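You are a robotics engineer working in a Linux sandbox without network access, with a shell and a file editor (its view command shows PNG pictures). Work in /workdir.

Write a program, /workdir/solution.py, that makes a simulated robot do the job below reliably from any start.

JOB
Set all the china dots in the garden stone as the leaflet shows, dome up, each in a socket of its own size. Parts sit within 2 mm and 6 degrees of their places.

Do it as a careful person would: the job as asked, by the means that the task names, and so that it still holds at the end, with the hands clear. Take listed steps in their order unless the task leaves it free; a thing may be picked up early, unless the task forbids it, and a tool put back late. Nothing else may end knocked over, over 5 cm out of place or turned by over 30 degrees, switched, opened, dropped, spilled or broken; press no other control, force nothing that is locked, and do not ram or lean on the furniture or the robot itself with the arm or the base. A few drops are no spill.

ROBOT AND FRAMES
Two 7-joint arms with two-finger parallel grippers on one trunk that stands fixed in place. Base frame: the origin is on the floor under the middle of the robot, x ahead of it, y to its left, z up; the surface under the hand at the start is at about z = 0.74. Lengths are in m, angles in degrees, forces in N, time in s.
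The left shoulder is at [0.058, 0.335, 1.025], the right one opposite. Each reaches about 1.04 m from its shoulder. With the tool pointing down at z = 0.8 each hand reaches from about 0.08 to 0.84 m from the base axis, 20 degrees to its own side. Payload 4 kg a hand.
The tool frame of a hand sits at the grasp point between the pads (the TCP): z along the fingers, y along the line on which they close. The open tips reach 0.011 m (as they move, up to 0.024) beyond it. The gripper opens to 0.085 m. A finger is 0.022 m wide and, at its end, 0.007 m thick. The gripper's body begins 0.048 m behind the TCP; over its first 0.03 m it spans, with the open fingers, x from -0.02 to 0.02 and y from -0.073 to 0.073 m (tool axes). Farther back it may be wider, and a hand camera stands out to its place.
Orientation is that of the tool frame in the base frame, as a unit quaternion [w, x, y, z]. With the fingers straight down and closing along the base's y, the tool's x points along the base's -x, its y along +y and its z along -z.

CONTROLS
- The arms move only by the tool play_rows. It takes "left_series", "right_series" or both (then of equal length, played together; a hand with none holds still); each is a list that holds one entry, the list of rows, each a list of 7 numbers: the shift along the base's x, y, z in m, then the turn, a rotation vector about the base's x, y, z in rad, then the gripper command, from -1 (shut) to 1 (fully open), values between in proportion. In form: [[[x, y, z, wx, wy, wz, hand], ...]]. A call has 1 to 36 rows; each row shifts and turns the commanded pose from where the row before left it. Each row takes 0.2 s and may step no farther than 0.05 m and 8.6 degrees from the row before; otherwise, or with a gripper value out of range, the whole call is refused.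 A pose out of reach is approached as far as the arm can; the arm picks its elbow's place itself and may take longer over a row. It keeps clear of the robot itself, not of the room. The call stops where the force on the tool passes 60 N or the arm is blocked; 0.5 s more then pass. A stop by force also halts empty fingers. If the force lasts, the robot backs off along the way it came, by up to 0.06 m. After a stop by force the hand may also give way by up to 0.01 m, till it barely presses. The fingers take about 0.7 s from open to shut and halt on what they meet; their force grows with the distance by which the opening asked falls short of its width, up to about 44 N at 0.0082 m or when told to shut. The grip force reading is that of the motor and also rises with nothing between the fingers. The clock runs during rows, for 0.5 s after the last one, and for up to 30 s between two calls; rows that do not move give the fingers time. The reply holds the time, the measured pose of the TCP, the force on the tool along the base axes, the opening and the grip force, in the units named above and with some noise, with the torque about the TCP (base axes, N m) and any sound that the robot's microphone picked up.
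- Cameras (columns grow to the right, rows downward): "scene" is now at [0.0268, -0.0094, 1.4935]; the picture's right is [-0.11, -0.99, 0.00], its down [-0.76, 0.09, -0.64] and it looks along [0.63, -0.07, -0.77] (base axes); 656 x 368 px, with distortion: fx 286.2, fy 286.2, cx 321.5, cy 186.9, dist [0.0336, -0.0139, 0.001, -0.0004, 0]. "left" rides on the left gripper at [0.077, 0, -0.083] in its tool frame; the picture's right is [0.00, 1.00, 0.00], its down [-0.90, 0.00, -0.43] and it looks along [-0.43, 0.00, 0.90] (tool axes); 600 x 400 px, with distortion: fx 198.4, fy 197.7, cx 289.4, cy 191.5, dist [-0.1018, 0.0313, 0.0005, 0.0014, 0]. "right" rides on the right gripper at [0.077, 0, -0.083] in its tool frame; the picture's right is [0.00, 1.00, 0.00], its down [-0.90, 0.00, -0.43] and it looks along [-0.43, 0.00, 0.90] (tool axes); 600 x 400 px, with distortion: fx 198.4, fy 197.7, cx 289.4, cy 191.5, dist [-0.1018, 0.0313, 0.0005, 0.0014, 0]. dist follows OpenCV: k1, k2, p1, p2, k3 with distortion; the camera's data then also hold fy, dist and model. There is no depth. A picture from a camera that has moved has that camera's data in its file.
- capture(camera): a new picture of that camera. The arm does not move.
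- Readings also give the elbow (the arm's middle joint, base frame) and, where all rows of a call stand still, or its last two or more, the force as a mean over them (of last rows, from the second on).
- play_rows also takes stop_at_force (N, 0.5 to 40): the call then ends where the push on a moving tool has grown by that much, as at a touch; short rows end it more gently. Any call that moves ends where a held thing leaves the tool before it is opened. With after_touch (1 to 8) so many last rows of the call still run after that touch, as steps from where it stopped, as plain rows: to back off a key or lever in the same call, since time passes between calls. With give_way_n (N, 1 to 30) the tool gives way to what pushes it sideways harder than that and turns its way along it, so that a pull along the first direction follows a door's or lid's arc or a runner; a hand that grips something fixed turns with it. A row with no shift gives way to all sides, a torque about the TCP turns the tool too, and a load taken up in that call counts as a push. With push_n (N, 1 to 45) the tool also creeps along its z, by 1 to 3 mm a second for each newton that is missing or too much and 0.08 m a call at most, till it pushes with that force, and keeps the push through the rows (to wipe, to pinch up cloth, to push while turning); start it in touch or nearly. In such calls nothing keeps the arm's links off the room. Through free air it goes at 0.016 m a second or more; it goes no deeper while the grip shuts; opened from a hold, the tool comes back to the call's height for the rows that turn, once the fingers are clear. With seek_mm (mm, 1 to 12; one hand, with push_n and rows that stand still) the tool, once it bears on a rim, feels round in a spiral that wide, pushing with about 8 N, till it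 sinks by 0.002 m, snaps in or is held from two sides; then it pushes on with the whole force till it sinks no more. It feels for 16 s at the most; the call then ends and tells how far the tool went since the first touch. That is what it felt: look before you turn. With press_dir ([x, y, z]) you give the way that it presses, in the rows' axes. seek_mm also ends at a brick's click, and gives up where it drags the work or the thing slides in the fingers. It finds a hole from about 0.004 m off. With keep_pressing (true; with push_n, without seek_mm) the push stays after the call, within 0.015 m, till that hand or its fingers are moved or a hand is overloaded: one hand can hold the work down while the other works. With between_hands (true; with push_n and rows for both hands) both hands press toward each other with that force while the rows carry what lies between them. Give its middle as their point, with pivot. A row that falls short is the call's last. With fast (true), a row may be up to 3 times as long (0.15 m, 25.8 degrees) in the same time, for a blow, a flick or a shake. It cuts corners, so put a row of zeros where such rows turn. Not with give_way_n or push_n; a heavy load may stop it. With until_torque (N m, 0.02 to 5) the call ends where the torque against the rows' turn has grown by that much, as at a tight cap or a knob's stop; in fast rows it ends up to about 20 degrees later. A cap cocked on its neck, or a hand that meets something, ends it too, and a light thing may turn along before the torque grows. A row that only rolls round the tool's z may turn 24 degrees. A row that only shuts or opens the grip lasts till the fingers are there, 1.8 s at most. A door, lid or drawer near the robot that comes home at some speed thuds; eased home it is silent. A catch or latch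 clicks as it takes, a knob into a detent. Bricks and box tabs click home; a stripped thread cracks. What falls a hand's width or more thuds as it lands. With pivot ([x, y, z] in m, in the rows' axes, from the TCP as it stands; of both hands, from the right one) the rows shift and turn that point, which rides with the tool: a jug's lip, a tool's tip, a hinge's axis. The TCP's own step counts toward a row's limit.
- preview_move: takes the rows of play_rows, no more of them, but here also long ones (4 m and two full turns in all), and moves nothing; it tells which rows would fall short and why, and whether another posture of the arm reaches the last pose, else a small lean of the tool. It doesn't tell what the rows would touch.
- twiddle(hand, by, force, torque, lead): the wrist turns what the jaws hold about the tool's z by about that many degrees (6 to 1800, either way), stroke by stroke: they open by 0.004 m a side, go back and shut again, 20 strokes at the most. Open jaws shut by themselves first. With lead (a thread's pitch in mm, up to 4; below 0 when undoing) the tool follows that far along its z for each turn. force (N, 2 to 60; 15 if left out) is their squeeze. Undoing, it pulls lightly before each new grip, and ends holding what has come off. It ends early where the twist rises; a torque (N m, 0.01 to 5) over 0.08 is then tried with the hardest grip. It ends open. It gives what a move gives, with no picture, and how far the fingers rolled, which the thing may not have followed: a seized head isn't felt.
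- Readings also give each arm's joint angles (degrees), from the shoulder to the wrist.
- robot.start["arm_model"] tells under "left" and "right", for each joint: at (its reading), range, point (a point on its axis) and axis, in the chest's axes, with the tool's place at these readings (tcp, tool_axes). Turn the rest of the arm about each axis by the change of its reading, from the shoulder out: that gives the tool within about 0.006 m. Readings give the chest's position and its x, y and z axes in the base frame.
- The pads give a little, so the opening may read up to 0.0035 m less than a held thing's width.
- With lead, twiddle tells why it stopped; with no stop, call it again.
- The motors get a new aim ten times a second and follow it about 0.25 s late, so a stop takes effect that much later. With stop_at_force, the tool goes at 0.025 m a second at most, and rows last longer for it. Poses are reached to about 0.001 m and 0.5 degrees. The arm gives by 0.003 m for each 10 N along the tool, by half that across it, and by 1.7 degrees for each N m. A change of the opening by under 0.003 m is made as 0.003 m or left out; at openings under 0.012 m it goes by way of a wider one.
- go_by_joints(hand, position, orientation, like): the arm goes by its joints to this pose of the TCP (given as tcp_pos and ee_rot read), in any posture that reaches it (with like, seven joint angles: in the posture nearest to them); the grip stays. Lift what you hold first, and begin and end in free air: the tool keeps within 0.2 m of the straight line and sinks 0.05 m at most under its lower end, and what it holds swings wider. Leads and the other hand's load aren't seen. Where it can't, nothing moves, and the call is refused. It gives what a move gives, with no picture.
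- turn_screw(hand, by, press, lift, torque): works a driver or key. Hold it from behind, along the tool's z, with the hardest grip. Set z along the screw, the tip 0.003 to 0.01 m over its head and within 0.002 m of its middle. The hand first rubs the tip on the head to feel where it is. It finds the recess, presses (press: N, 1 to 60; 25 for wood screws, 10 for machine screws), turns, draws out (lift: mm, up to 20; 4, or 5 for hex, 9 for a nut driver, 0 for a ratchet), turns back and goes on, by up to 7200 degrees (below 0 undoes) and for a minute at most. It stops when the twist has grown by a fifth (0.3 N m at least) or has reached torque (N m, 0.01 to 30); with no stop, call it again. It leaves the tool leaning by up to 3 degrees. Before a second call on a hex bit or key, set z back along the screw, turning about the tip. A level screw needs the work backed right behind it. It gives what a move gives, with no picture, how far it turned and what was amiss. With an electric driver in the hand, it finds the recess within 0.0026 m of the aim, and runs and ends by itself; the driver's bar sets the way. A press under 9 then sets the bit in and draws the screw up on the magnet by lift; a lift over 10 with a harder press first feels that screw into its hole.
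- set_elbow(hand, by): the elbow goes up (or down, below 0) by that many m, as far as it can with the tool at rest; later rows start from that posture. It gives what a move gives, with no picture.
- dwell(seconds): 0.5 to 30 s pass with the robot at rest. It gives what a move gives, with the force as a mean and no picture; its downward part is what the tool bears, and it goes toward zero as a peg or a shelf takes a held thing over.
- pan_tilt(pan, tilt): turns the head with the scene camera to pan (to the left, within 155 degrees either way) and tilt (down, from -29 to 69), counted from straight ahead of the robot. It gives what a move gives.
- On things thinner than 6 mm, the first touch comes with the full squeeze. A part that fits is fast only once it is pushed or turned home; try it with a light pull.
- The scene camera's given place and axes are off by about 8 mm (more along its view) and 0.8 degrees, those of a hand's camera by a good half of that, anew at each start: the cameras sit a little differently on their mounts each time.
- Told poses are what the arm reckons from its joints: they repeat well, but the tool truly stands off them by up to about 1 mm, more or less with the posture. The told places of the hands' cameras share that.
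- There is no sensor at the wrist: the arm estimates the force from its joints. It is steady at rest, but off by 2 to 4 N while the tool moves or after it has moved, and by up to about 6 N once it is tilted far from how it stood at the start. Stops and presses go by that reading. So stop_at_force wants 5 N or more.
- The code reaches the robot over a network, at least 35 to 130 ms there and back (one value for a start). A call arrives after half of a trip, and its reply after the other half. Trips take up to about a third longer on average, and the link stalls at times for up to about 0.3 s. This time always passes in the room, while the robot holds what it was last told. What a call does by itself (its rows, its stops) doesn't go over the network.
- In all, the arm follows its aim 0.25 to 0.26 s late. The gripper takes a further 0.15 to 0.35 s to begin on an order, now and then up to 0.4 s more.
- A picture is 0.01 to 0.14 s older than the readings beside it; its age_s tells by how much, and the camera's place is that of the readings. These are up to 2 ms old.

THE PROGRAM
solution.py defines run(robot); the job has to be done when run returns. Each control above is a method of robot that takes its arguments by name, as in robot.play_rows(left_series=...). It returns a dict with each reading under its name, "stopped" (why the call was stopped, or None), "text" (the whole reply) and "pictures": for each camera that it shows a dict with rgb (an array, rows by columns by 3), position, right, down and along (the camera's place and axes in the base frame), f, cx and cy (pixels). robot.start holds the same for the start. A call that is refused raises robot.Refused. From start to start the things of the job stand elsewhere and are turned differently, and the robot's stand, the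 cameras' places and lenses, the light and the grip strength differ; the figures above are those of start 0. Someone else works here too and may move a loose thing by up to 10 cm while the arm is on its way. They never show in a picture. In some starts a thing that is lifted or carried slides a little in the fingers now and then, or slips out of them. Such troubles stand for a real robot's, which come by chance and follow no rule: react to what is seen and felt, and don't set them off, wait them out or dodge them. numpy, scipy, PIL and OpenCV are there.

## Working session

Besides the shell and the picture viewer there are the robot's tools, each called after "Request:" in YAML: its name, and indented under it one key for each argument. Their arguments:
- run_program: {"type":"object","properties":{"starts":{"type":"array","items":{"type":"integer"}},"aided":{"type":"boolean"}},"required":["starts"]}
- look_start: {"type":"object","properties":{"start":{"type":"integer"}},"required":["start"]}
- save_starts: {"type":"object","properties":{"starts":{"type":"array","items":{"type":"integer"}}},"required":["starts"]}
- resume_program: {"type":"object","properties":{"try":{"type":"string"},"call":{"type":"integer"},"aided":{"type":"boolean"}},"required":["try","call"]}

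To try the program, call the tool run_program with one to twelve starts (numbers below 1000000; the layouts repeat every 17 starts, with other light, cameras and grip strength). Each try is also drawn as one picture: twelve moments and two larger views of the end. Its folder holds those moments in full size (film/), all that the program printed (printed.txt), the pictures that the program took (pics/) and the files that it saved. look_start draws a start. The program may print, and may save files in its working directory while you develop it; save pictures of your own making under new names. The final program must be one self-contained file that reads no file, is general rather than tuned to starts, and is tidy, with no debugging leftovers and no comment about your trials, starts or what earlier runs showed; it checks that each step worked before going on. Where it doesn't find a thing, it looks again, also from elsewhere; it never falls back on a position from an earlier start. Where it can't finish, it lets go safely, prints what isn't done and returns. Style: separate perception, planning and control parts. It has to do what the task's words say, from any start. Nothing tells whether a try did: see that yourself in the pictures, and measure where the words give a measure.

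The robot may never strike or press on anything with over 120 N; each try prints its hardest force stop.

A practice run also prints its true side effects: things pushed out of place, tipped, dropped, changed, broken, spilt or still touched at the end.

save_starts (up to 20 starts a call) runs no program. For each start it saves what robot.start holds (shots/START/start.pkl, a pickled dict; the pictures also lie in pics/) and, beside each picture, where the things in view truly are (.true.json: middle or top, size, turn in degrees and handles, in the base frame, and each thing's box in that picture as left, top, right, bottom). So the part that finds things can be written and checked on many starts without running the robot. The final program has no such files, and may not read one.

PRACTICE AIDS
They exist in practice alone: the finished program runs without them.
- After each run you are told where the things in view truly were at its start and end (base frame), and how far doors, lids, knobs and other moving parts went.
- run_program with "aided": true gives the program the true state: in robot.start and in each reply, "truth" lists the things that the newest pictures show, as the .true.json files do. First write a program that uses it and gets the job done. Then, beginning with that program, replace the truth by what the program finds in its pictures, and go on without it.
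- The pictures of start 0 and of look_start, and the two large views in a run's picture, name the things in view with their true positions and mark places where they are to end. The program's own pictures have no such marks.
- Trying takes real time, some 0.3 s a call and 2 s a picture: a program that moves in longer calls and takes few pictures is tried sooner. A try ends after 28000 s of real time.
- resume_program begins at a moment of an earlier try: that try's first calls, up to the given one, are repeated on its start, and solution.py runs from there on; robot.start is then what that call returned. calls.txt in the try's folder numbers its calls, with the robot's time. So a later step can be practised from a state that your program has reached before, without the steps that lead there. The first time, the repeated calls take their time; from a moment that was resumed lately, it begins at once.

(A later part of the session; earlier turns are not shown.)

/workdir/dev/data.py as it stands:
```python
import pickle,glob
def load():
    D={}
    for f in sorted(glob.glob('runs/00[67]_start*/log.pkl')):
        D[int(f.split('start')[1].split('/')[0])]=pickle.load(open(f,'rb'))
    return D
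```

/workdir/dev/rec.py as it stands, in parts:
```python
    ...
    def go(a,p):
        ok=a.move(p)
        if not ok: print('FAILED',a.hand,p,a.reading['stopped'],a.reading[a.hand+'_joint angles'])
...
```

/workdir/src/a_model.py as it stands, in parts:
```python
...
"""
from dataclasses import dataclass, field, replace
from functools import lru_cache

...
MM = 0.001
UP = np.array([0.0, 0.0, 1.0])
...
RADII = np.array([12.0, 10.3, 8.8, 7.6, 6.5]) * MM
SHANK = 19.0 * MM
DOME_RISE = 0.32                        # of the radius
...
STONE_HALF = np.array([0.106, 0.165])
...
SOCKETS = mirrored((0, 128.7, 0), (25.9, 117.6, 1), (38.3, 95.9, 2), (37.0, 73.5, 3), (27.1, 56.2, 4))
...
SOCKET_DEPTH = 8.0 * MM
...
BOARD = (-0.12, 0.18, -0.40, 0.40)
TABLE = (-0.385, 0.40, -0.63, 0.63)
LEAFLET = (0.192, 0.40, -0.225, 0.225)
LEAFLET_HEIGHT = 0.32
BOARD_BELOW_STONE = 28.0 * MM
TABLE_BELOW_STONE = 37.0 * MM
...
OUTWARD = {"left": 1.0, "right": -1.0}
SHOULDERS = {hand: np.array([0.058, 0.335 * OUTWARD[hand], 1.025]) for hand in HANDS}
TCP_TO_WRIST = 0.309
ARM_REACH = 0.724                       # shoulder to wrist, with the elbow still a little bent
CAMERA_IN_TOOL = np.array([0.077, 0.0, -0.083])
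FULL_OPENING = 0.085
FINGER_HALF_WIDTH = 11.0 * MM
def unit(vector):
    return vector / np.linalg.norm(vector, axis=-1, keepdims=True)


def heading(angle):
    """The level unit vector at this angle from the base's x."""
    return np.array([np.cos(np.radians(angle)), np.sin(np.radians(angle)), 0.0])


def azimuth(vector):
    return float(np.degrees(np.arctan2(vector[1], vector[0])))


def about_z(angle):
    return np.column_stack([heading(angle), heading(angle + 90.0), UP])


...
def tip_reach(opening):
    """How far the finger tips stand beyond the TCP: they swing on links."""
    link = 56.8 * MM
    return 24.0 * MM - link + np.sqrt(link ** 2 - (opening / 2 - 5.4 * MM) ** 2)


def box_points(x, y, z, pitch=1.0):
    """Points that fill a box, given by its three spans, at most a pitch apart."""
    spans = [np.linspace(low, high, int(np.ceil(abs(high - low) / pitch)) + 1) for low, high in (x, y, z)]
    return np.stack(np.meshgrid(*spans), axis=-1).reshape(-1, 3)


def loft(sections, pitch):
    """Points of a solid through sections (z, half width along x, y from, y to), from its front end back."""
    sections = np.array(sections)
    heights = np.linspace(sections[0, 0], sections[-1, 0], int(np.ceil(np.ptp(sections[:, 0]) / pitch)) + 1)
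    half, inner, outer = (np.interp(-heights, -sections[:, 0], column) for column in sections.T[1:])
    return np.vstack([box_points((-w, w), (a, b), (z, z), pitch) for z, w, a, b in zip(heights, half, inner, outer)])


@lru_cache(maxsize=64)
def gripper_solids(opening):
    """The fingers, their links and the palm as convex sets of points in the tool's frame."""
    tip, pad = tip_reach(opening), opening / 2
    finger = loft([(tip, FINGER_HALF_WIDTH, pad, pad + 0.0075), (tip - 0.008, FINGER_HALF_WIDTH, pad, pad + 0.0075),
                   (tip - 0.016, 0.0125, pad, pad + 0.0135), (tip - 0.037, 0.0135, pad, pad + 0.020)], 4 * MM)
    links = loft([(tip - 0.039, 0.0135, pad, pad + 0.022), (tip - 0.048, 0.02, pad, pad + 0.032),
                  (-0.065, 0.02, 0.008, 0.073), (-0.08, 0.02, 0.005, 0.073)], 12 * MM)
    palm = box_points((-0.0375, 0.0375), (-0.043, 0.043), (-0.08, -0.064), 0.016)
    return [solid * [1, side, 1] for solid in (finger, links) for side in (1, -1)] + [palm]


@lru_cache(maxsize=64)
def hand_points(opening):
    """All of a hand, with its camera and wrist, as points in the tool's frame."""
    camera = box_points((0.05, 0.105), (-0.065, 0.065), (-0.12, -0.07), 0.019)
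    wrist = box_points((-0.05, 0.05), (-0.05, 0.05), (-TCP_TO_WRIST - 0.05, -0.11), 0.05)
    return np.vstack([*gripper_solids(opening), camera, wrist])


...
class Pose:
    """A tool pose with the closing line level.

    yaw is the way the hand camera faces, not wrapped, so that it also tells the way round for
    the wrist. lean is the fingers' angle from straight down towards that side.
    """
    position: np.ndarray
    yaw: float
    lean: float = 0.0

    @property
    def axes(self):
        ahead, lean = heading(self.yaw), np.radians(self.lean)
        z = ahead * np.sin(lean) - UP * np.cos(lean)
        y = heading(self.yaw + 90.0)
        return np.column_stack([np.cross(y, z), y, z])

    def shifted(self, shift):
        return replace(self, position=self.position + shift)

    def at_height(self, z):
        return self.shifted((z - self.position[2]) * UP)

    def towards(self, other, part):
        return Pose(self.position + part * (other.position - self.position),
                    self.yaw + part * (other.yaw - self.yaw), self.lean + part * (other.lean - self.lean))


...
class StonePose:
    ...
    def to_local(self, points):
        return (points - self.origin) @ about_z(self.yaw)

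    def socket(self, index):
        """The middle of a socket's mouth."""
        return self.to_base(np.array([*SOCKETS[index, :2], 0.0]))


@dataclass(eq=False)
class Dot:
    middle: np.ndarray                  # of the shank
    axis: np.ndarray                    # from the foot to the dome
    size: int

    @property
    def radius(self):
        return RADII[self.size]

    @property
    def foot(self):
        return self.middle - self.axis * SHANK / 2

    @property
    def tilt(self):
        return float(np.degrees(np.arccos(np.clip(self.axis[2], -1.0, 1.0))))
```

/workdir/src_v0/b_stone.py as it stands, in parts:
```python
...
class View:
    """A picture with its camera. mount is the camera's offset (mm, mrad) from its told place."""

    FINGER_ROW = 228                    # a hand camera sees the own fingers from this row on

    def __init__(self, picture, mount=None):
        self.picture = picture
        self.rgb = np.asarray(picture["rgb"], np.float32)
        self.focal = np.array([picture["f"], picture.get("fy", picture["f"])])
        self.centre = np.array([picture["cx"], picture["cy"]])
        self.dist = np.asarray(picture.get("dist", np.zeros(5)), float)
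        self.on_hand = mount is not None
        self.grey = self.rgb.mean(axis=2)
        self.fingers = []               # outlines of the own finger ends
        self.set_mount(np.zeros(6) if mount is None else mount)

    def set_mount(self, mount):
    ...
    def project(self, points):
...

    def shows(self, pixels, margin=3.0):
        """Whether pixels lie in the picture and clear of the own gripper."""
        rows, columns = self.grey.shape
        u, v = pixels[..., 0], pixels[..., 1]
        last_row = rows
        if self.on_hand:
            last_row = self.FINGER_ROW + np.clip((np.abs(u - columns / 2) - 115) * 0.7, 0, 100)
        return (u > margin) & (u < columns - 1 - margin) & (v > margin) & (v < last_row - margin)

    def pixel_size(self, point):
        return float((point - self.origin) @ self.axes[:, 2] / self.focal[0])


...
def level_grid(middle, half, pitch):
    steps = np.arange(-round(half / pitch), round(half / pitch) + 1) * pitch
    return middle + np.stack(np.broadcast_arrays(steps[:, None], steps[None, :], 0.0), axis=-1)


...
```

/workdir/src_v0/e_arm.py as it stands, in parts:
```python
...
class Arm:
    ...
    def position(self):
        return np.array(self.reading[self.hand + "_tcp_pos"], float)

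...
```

View /tmp/a.png

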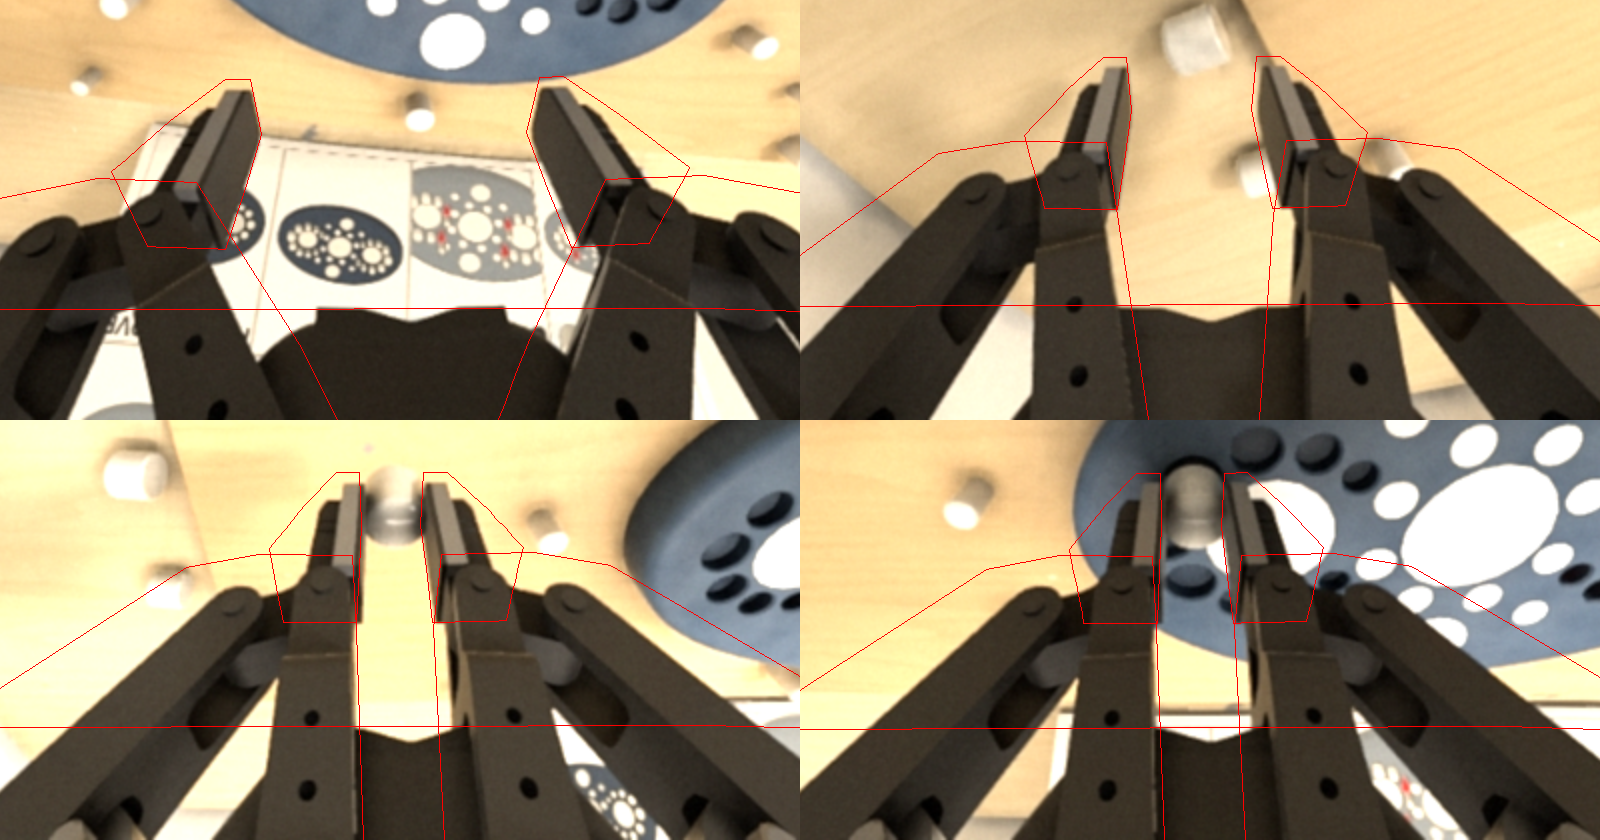

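```bash
cd /workdir && python3 - <<'E'
p='src/a_model.py'; s=open(p).read()
s=s.replace('from functools import lru_cache','from functools import cached_property, lru_cache')
s=s.replace('''TCP_TO_WRIST = 0.309
ARM_REACH = 0.724                       # shoulder to wrist, with the elbow still a little bent
''','''UPPER_ARM, FOREARM, TCP_TO_WRIST = 0.421, 0.314, 0.309
''')
s=s.replace('''def about_z(angle):''','''def wrapped(angle):
    return (angle + 180.0) % 360.0 - 180.0


def angle_between(first, second):
    return float(np.degrees(np.arccos(np.clip(unit(first) @ unit(second), -1.0, 1.0))))


def level_distance(first, second):
    return float(np.hypot(*(first - second)[:2]))


def about_z(angle):''')
s=s.replace('''def gripper_solids(opening):
    """The fingers, their links and the palm as convex sets of points in the tool's frame."""
    tip, pad = tip_reach(opening), opening / 2
    finger = loft([(tip, FINGER_HALF_WIDTH, pad, pad + 0.0075), (tip - 0.008, FINGER_HALF_WIDTH, pad, pad + 0.0075),
                   (tip - 0.016, 0.0125, pad, pad + 0.0135), (tip - 0.037, 0.0135, pad, pad + 0.020)], 4 * MM)
    links = loft([(tip - 0.039, 0.0135, pad, pad + 0.022), (tip - 0.048, 0.02, pad, pad + 0.032),
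                  (-0.065, 0.02, 0.008, 0.073), (-0.08, 0.02, 0.005, 0.073)], 12 * MM)
    palm = box_points((-0.0375, 0.0375), (-0.043, 0.043), (-0.08, -0.064), 0.016)
''','''def gripper_solids(opening, play=0.0):
    """The fingers, their links and the palm as convex sets of points in the tool's frame.

    They take in the room that each finger needs to open by a further play.
    """
    tip, pad, out, half = tip_reach(opening), opening / 2, opening / 2 + play, FINGER_HALF_WIDTH
    finger = loft([(tip, half, pad, out + 0.0075), (tip - 0.008, half, pad, out + 0.0075),
                   (tip - 0.016, half, pad, out + 0.013), (tip - 0.036, half, pad, out + 0.017)], 4.5 * MM)
    links = loft([(tip - 0.039, 0.017, pad, out + 0.02), (tip - 0.048, 0.017, pad, out + 0.032),
                  (-0.065, 0.017, 0.008, 0.073), (-0.08, 0.017, 0.005, 0.073)], 0.018)
    palm = box_points((-0.0375, 0.0375), (-0.043, 0.043), (-0.08, -0.064), 0.019)
''')
s=s.replace('def hand_points(opening):','def hand_points(opening, play):').replace('*gripper_solids(opening), camera','*gripper_solids(opening, play), camera')
s=s.replace('''    @property
    def axes(self):
        ahead, lean = heading(self.yaw), np.radians(self.lean)
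        z = ahead * np.sin(lean) - UP * np.cos(lean)
        y = heading(self.yaw + 90.0)
        return np.column_stack([np.cross(y, z), y, z])
''','''    @cached_property
    def axes(self):
        (cos_yaw, sin_yaw, _), (cos_lean, sin_lean, _) = heading(self.yaw), heading(self.lean)
        return np.array([[-cos_yaw * cos_lean, -sin_yaw, cos_yaw * sin_lean],
                         [-sin_yaw * cos_lean, cos_yaw, sin_yaw * sin_lean],
                         [-sin_lean, 0.0, -cos_lean]])

    @classmethod
    def bringing(cls, point_in_tool, place, yaw, lean):
        """The pose with this yaw and lean that brings a point of the tool to a place."""
        return cls(place - cls(place, yaw, lean).axes @ point_in_tool, yaw, lean)

    def to_base(self, points_in_tool):
        return points_in_tool @ self.axes.T + self.position
''')
s=s[:s.index('@dataclass(eq=False)\nclass Dot')]+'''@dataclass(eq=False)
class Dot:
    middle: np.ndarray                  # of the shank
    axis: np.ndarray                    # from the foot to the dome
    size: int
    size_sure: bool = False
    setbacks: int = 0

    @property
    def radius(self):
        return RADII[self.size]

    @property
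    def foot(self):
        return self.middle - self.axis * SHANK / 2

    @property
    def tilt(self):
        return angle_between(self.axis, UP)

    def moved(self, axes, shift):
        return replace(self, middle=axes @ self.middle + shift, axis=axes @ self.axis)


def in_box(local, box, margin=0.0):
    x, y = local[..., 0], local[..., 1]
    return (x > box[0] - margin) & (x < box[1] + margin) & (y > box[2] - margin) & (y < box[3] + margin)


def on_stone(local, margin=0.0):
    return np.linalg.norm(local[..., :2] / (STONE_HALF + margin), axis=-1) < 1.0


def resting_height(ground, axis, radius):
    """The height of a dot's middle where it stands, lies or stands on its dome."""
    if abs(axis[2]) < 0.5:
        return ground + radius
    return ground + SHANK / 2 + (DOME_RISE * radius if axis[2] < 0 else 0.0)


@dataclass
class Bench:
    """What is known of the work place. frame is the stone's pose when it was first seen."""
    frame: StonePose
    stone: StonePose
    loose: list = field(default_factory=list)
    filled: set = field(default_factory=set)

    def height(self, points, margin=0.0):
        """The height under points, with the board and the stone grown by a margin."""
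        below = np.where(in_box(self.frame.to_local(points), BOARD, margin), BOARD_BELOW_STONE, TABLE_BELOW_STONE)
        return self.stone.origin[2] - below * ~on_stone(self.stone.to_local(points), margin)

    def heights_near(self, point, margin=6 * MM):
        return sorted({float(self.height(point, m)) for m in (-margin, 0.0, margin)})

    def seated(self, socket):
        """The dot as it sits in this socket."""
        return Dot(self.stone.socket(socket) + (SHANK / 2 - SOCKET_DEPTH) * UP, UP, int(SOCKETS[socket, 2]))

    def dots(self):
        return self.loose + [self.seated(socket) for socket in self.filled]

    def free_sockets(self, size):
        return [socket for socket, row in enumerate(SOCKETS) if row[2] == size and socket not in self.filled]

'''
open(p,'w').write(s)

p='src/b_stone.py'; s=open(p).read()
s=s.replace('''    FINGER_ROW = 228                    # a hand camera sees the own fingers from this row on

''','')
s=s.replace('''        self.on_hand = mount is not None
        self.grey = self.rgb.mean(axis=2)
        self.fingers = []               # outlines of the own finger ends
''','''        self.grey = self.rgb.mean(axis=2)
        self.room = np.pad(np.ones(np.subtract(self.grey.shape, 2), np.float32), 1)
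        self.room = self._room_beside([])
''')
old=s[s.index('    def shows('):s.index('    def pixel_size')]
s=s.replace(old,'''    def _room_beside(self, solids):
        """Each pixel's distance from the picture's edge, from what is hidden and from these solids."""
        free = (self.room > 0).astype(np.uint8)
        for points in solids:
            corners = cv2.convexHull(np.clip(self.project(points), -2000, 2000).astype(np.float32))
            cv2.fillConvexPoly(free, np.round(corners).astype(np.int32), 0)
        return cv2.distanceTransform(free, cv2.DIST_L2, 3)

    def without(self, solids):
        """This view with convex solids, given by their points, blanked out."""
        view = copy(self)
        view.room = self._room_beside(solids)
        return view

    def shows(self, pixels, margin=3.0):
        """Whether pixels lie in the picture and clear of what is blanked out."""
        rows, columns = self.grey.shape
        u, v = np.moveaxis(np.clip(np.round(pixels), 0, [columns - 1, rows - 1]).astype(int), -1, 0)
        return self.room[v, u] > margin

''')
s=s.replace('''    def pixel_size(self, point):
        return float((point - self.origin) @ self.axes[:, 2] / self.focal[0])
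''','''    def slant(self, points):
        """The tangent of the angle from the vertical that points are seen under."""
        rays = points - self.origin
        return np.linalg.norm(rays[..., :2], axis=-1) / np.maximum(-rays[..., 2], MM)
''')
open(p,'w').write(s)
p='src/a_model.py'; s=open(p).read()
s=s.replace('from dataclasses import','from copy import copy\nfrom dataclasses import'); open(p,'w').write(s)
E
cat > src/d_plan.py <<'E'
# ======================================================================================
# Planning
# ======================================================================================

TIP_CLEARANCE = 2.0 * MM                # between the finger tips and what lies under them
LEAST_GAP, EASY_GAP = 1.0 * MM, 5.0 * MM
PICK_PLAY, RELEASE_PLAY = 4.5 * MM, 2.5 * MM    # of each finger round a dot
LEAN_RANGE = (-60.0, 40.0)
UPRIGHT = 8.0                           # a dot that is tilted less counts as standing


# ---- what a pose asks of the arm, and how near it comes to things --------------------

def strain(hand, pose):
    """A cost for the arm's posture at a pose; infinite beyond its reach or its wrist's travel."""
    side, pointing = OUTWARD[hand], pose.axes[:, 2]
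    to_wrist = pose.position - TCP_TO_WRIST * pointing - SHOULDERS[hand]
    span = np.linalg.norm(to_wrist)
    if not 0.3 < span < 0.724 or not -75.0 < side * azimuth(to_wrist) < 60.0:
        return np.inf
    line = to_wrist / span
    along = (span ** 2 + UPPER_ARM ** 2 - FOREARM ** 2) / (2 * span)
    elbow_way = 0.85 * unit(UP - line * line[2]) + 0.53 * side * heading(azimuth(line) + 90.0)
    forearm = (span - along) * line - np.sqrt(UPPER_ARM ** 2 - along ** 2) * elbow_way
    bend = angle_between(forearm, pointing)
    turn = side * (pose.yaw - azimuth(line))
    roll = turn + wrapped(side * azimuth(forearm @ pose.axes * [-1, -1, 0]) - turn)
    if not 20.0 < bend < 110.0 or not 16.0 < roll < 330.0 or not -20.0 < turn < 330.0:
        return np.inf
    return 0.004 * abs(roll - 40.0) + 0.03 * abs(pose.lean) + span + 15 * max(span - 0.69, 0.0)


def prism_gap(beside, above):
    """The distance from a prism, given those from its sides and from its end; below 0 inside."""
    return np.hypot(np.maximum(beside, 0.0), np.maximum(above, 0.0)) + np.minimum(np.maximum(beside, above), 0.0)


def box_gap(local, box):
    x, y = local[..., 0], local[..., 1]
    return prism_gap(np.maximum(box[0] - x, x - box[1]), np.maximum(box[2] - y, y - box[3]))


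def stone_gap(local):
    return (np.linalg.norm(local[..., :2] / STONE_HALF, axis=-1) - 1.0) * STONE_HALF[0]


def clearance(bench, points, but=None):
    """How near points come to anything but one dot. Heights are well known, so they count triple."""
    local, height = bench.frame.to_local(points), points[:, 2] - bench.stone.origin[2]
    gaps = [3 * (height + TABLE_BELOW_STONE),
            prism_gap(box_gap(local, BOARD), 3 * (height + BOARD_BELOW_STONE)),
            prism_gap(stone_gap(bench.stone.to_local(points)), 3 * height),
            prism_gap(box_gap(local, LEAFLET), height - LEAFLET_HEIGHT) - 5 * MM,
            np.minimum(local[:, 1] - TABLE[2], TABLE[1] - local[:, 0]) - 0.02]
    low = points[height < 0.04]
    for dot in bench.dots():
        near = low[np.abs(low - dot.middle).max(axis=1) < 0.03] - dot.middle
        if dot is not but and len(near):
            along = near @ dot.axis
            beside = np.linalg.norm(near - np.outer(along, dot.axis), axis=1) - dot.radius
            gaps.append(prism_gap(beside, np.maximum(-along, along - DOME_RISE * dot.radius) - SHANK / 2))
    return min(gap.min() for gap in gaps)


def best_pose(bench, hand, offers, points, but=None):
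    """Of (extra cost, pose) offers, the best one that is in reach and clear: (cost, pose or None)."""
    best = (np.inf, None)
    for cost, pose in sorted(((extra + strain(hand, pose), pose) for extra, pose in offers), key=lambda o: o[0]):
        if cost >= best[0]:
            break
        gap = clearance(bench, pose.to_base(points), but)
        cost += 0.5 * max(EASY_GAP - gap, 0.0) / MM
        if gap > LEAST_GAP and cost < best[0]:
            best = (cost, pose)
    return best


def yaws_round(hand, place, pitch):
    return azimuth(place - SHOULDERS[hand]) + OUTWARD[hand] * np.arange(0.0, 320.0, pitch)


# ---- ways through the air, and places to look from -----------------------------------

def travel_height(bench):
    """The TCP's height at which the fingers and a held dot pass over all dots."""
    tops = [dot.middle[2] + 14 * MM for dot in bench.loose]
    return max(tops + [bench.stone.origin[2] + 15 * MM]) + 43 * MM


def raised(bench, pose):
    return pose.at_height(max(pose.position[2], travel_height(bench)))


def route(bench, hand, start, goal):
    """Poses that lead from start to above goal: straight if that is safe, else by the open middle."""
    start, goal = raised(bench, start), raised(bench, goal)
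    points = hand_points(0.02, 0.02)
    count = int(max(np.linalg.norm(goal.position - start.position) / 0.04, abs(goal.yaw - start.yaw) / 15)) + 2
    between = [start.towards(goal, k / count) for k in range(1, count)]
    if all(strain(hand, pose) < np.inf and clearance(bench, pose.to_base(points)) > LEAST_GAP for pose in between):
        return [start, goal]

    def in_the_open(pose):
        local = bench.frame.to_local(pose.position)
        away = bench.frame.to_base(np.clip(local, [-1, TABLE[2] + 0.16, -1], [LEAFLET[0] - 0.15, 1, 1])) - SHOULDERS[hand]
        away[:2] *= np.clip(np.hypot(*away[:2]), 0.38, 0.64) / np.hypot(*away[:2])
        return Pose(SHOULDERS[hand] + away, pose.yaw)

    return [start, in_the_open(start), in_the_open(goal), goal]


def camera_pose(bench, hand, place, turn=15.0, lean=0.0):
    """A pose with the camera at a place, or as near to it on the robot's side as can be; else None."""
    way = azimuth(place - SHOULDERS[hand])
    offers = [(100 * abs(back), raised(bench, Pose.bringing(CAMERA_IN_TOOL, place - back * heading(way),
                                                            way + OUTWARD[hand] * turn, lean)))
              for back in np.arange(-0.1, 0.2, 0.01)]
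    return best_pose(bench, hand, offers, hand_points(0.02, 0.02))[1]


def look_pose(bench, hand, target, unlike=None, height=0.16):
    """A pose that sees a target as steeply as can be, and from elsewhere than the pose unlike; else None."""
    offers = []
    for lean, yaw, back in product((0, 15, -15, 30, -30), yaws_round(hand, target, 15), (0.0, 0.04, 0.08, 0.12)):
        pose = raised(bench, Pose.bringing(CAMERA_IN_TOOL, target + height * UP - back * heading(yaw), yaw, lean))
        ray = target - pose.to_base(CAMERA_IN_TOOL)
        alike = 0.0 if unlike is None else 24.0 - angle_between(ray, target - unlike.to_base(CAMERA_IN_TOOL))
        if -10.0 < angle_between(ray, -UP) - lean < 30.0:
            offers.append((20 * back + 0.2 * max(alike, 0.0), pose))
    return best_pose(bench, hand, offers, hand_points(0.02, 0.02))[1]


# ---- holds and transfers -------------------------------------------------------------

@dataclass
class Transfer:
    """One hand takes a dot at one pose and lets go of it at another."""
    hand: str
    pick: Pose
    put: Pose
    width: float                        # between the pads
    result: Dot
    socket: int | None
    cost: float


def holds(size, lean, floors):
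    """A few good ways to hold a dot by its shank, as (cost, the dot's middle in the tool's frame).

    lean is the tool's lean when the dot is upright. floors are pairs of a tilt of the dot (towards
    the camera's side) and the height over its foot that the fingers have to keep at that tilt.
    """
    ahead, up = (axis.ravel() * MM for axis in np.meshgrid(np.arange(-14, 14.1, 0.5), np.arange(-6, 26, 0.5)))
    allowed = np.ones(len(up), bool)
    for tilt, floor in floors:
        (cos, sin, _), corner = heading(tilt), FINGER_HALF_WIDTH * abs(heading(lean + tilt)[1])
        allowed &= up * cos + ahead * sin - corner > floor - 0.1 * MM
    tips = np.column_stack([ahead, 0 * ahead, up])[allowed]
    axes = Pose(np.zeros(3), 0.0, lean).axes
    shank = (np.outer(np.arange(1.25, 19, 0.5) * MM, UP) - tips[:, None]) @ axes
    gripped = (np.abs(shank[..., 0]) < FINGER_HALF_WIDTH - 2.5 * MM) & (shank[..., 2] < -0.5 * MM)
    length = 0.5 * MM * gripped.sum(axis=1)
    middles = (SHANK / 2 * UP - tips) @ axes + tip_reach(2 * RADII[size]) * UP
    off_centre = np.abs(np.sum(shank[..., 0] * gripped, axis=1)) / np.maximum(gripped.sum(axis=1), 1)
    costs = (0.3 * np.maximum(0.012 - length, 0.0) + 0.04 * off_centre + 0.02 * middles[:, 2]) / MM
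    found = []
    for index in np.argsort(costs):
        if length[index] < 4.5 * MM or len(found) == 4:
            break
        if all(np.linalg.norm(middles[index] - other) > 2.9 * MM for _, other in found):
            found.append((float(costs[index]), middles[index]))
    return found


@dataclass
class Goal:
    """Where a dot is to go. dome is the way that the dome is to point if the dot is to lie."""
    place: np.ndarray                   # on the surface, or in the socket's mouth
    socket: int | None = None
    dome: float | None = None

    def dot(self, like):
        axis = UP if self.dome is None else heading(self.dome)
        ground = self.place[2] - (0.0 if self.socket is None else SOCKET_DEPTH)
        return replace(like, middle=np.array([*self.place[:2], resting_height(ground, axis, like.radius)]), axis=axis)


def attitudes(hand, dot):
    """The ways to set the closing line across a dot, as (its tilt towards the camera's side, yaws)."""
    yaws = yaws_round(hand, dot.middle, 5.0)
    if not UPRIGHT < dot.tilt < 180.0 - UPRIGHT:
        return [(180.0 * (dot.tilt > 90.0), yaws)]
    dome = azimuth(dot.axis)
    return [(sign * dot.tilt, dome + 90.0 * (1 + sign) + np.array([-720.0, -360.0, 0.0, 360.0])) for sign in (1, -1)]


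def transfers(bench, hand, dot, goals, leans):
    """Transfers by the shank from a dot's place to like goals, the tool leaning by one of leans at the pick."""
    width, found = 2 * dot.radius, []
    results = [goal.dot(dot) for goal in goals]
    pick_floor = float(bench.height(dot.middle)) + TIP_CLEARANCE - dot.foot[2]
    if dot.tilt < UPRIGHT:
        pick_floor = max(pick_floor, SOCKET_DEPTH + TIP_CLEARANCE)
    for lean, (tilt, pick_yaws), way in product(leans, attitudes(hand, dot), range(2)):
        ends = [(goal, result, *attitudes(hand, result)[way]) for goal, result in zip(goals, results)
                if way < len(attitudes(hand, result))]
        if not ends or any(0.1 * abs(lean) > transfer.cost for transfer in found if transfer.socket is not None):
            continue
        put_tilt, put_floor = ends[0][2], goals[0].place[2] + TIP_CLEARANCE - results[0].foot[2]
        put_lean = wrapped(lean - tilt + put_tilt)
        if not LEAN_RANGE[0] <= put_lean <= LEAN_RANGE[1]:
            continue
        for hold_cost, middle in holds(dot.size, lean - tilt, [(tilt, pick_floor), (put_tilt, put_floor)]):
            offers = [(0.0, Pose.bringing(middle, dot.middle, yaw, lean)) for yaw in pick_yaws]
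            pick_cost, pick = best_pose(bench, hand, offers, hand_points(width, PICK_PLAY), dot)
            for goal, result, _, put_yaws in ends if pick else []:
                offers = [(0.002 * abs(yaw - pick.yaw), Pose.bringing(middle, result.middle, yaw, put_lean))
                          for yaw in put_yaws]
                put_cost, put = best_pose(bench, hand, offers, hand_points(width, RELEASE_PLAY), dot)
                if put:
                    found.append(Transfer(hand, pick, put, width, result, goal.socket, hold_cost + pick_cost + put_cost))
    return found


def free_spots(bench, near, but, count=3):
    """Places on the wood with room round them, those nearest to a point first."""
    spots = level_grid(bench.frame.origin, 0.42, 0.02).reshape(-1, 3)
    local = bench.frame.to_local(spots)
    good = (in_box(local, TABLE, -0.12) & (local[:, 0] < 0.05) & (np.abs(box_gap(local, BOARD)) > 0.035)
            & (stone_gap(bench.stone.to_local(spots)) > 0.05))
    for dot in bench.loose:
        if dot is not but:
            good &= np.linalg.norm((spots - dot.middle)[:, :2], axis=1) > 0.065
    chosen = []
    for spot in sorted(spots[good], key=lambda spot: level_distance(spot, near)):
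        if len(chosen) < count and all(level_distance(spot, other) > 0.05 for other in chosen):
            chosen.append(np.array([*spot[:2], bench.height(spot)]))
    return chosen


SMALL_LEANS = (0, 5, -5, 10, -10, 15, -15, 20, -20, 25, -25, 30, -30)
HAND_OVER = np.array([0.45, 0.0, 0.0])


def options(bench, dot, hands, may_set):
    """Lists of transfers that bring a dot nearer to its socket, the most direct kind first."""
    def each_hand(goals_of, leans):
        found = [transfer for hand in hands for transfer in transfers(bench, hand, dot, goals_of(hand), leans)]
        return sorted(found, key=lambda transfer: transfer.cost)

    def handy(hand):
        return free_spots(bench, np.array([0.5, 0.2 * OUTWARD[hand], 0.0]), dot)

    def lying(hand):
        return [Goal(spot, dome=azimuth(SHOULDERS[hand] - spot) + 15.0 * OUTWARD[hand]) for spot in handy(hand)]

    def standing(hand):
        return [Goal(spot) for spot in handy(hand)]

    if dot.tilt < UPRIGHT:
        if may_set:
            sockets = [Goal(bench.stone.socket(socket), socket) for socket in bench.free_sockets(dot.size)]
            yield each_hand(lambda hand: sockets, SMALL_LEANS)
        spots = [spot for spot in free_spots(bench, HAND_OVER, dot) if level_distance(spot, dot.middle) > 0.04]
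        yield each_hand(lambda hand: [Goal(spot) for spot in spots], SMALL_LEANS)
    elif dot.tilt < 100.0:
        yield each_hand(standing, (35, -55) if dot.tilt > 70.0 else (0, 15, -15, 30, -30))
        yield each_hand(lying, (0, 15, -15, 30, -30))
    else:
        yield each_hand(lying, (35, -55))


E
sed -i 's/^from functools import cached_property, lru_cache/&\nfrom itertools import product/' src/a_model.py
cat > /tmp/q.py <<'E'
import sys,time; sys.path.insert(0,'dev')
for f in ('a_model','b_stone','d_plan'): exec(open(f'src/{f}.py').read())
from data import load
D=load()
src=open('src/d_plan.py').read(); fn=src[src.index('def strain'):src.index('def prism_gap')].replace('def strain','def dbg').replace("    if not 20.0 < bend","    return bend,roll\n    if not 20.0 < bend"); exec(fn)
for s in (0,4,14):
  for l in D[s]['log']:
    if l['tag']!='cal': continue
    p,y,le=l['pose']; h=l['hand']; P=Pose(p,y,le)
    print(s,h,round(y),le,np.round(dbg(h,P)),l['J'][5],round(180-l['J'][6]),l['J'][4])
E
python3 /tmp/q.py
```

```text
0 left -25 20.0 [75. 18.] 77.2 22 57.0
0 left -23 20.0 [66. 22.] 69.8 27 59.7
0 left -27 28.0 [45. 45.] 50.8 50 66.6
0 left 45 0.0 [89. 81.] 89.0 84 42.5
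0 left 129 0.0 [ 82. 169.] 82.1 170 32.9
0 left -21 7.0 [85. 17.] 87.0 20 49.2
0 right 8 0.0 [88. 19.] 89.8 23 44.6
0 right 6 0.0 [81. 20.] 84.0 24 44.9
0 right 9 28.0 [40. 62.] 38.5 61 66.0
0 right -60 0.0 [76. 89.] 76.0 89 33.3
0 right -144 0.0 [ 69. 179.] 64.8 169 17.9
0 right 5 2.0 [88. 17.] 88.6 20 41.8
4 left -18 0.0 [85. 21.] 83.5 19 26.6
4 left -15 0.0 [78. 22.] 76.6 20 26.9
4 left -20 28.0 [40. 64.] 29.4 53 52.2
4 left 52 0.0 [75. 90.] 71.6 84 20.3
4 left 136 0.0 [ 67. 180.] 60.9 159 3.5
4 left -14 -3.0 [93. 17.] 91.3 17 30.0
4 right 21 0.0 [90. 18.] 88.9 18 31.9
4 right 19 0.0 [82. 20.] 81.3 20 32.0
4 right 23 28.0 [40. 60.] 32.2 54 54.3
4 right -48 0.0 [78. 88.] 75.3 84 23.0
4 right -133 0.0 [ 69. 179.] 63.2 161 6.6
4 right 17 2.0 [88. 17.] 87.7 18 32.1
14 left -29 0.0 [87. 20.] 86.2 21 33.6
14 left -27 0.0 [78. 22.] 78.3 23 33.8
14 left -33 28.0 [40. 62.] 31.9 54 55.0
14 left 40 0.0 [76. 89.] 73.4 85 22.8
14 left 125 0.0 [ 67. 180.] 60.0 161 6.1
14 left -25 -3.0 [91. 18.] 90.7 19 32.6
14 right 14 0.0 [73. 29.] 79.5 38 47.2
14 right 12 0.0 [66. 31.] 73.7 40 50.5
14 right 16 28.0 [38. 78.] 33.9 76 75.0
14 right -55 0.0 [65. 97.] 64.3 97 35.6
14 right -139 0.0 [ 59. 187.] 52.9 171 17.9
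14 right 10 -18.0 [96. 21.] 99.8 28 42.1
```

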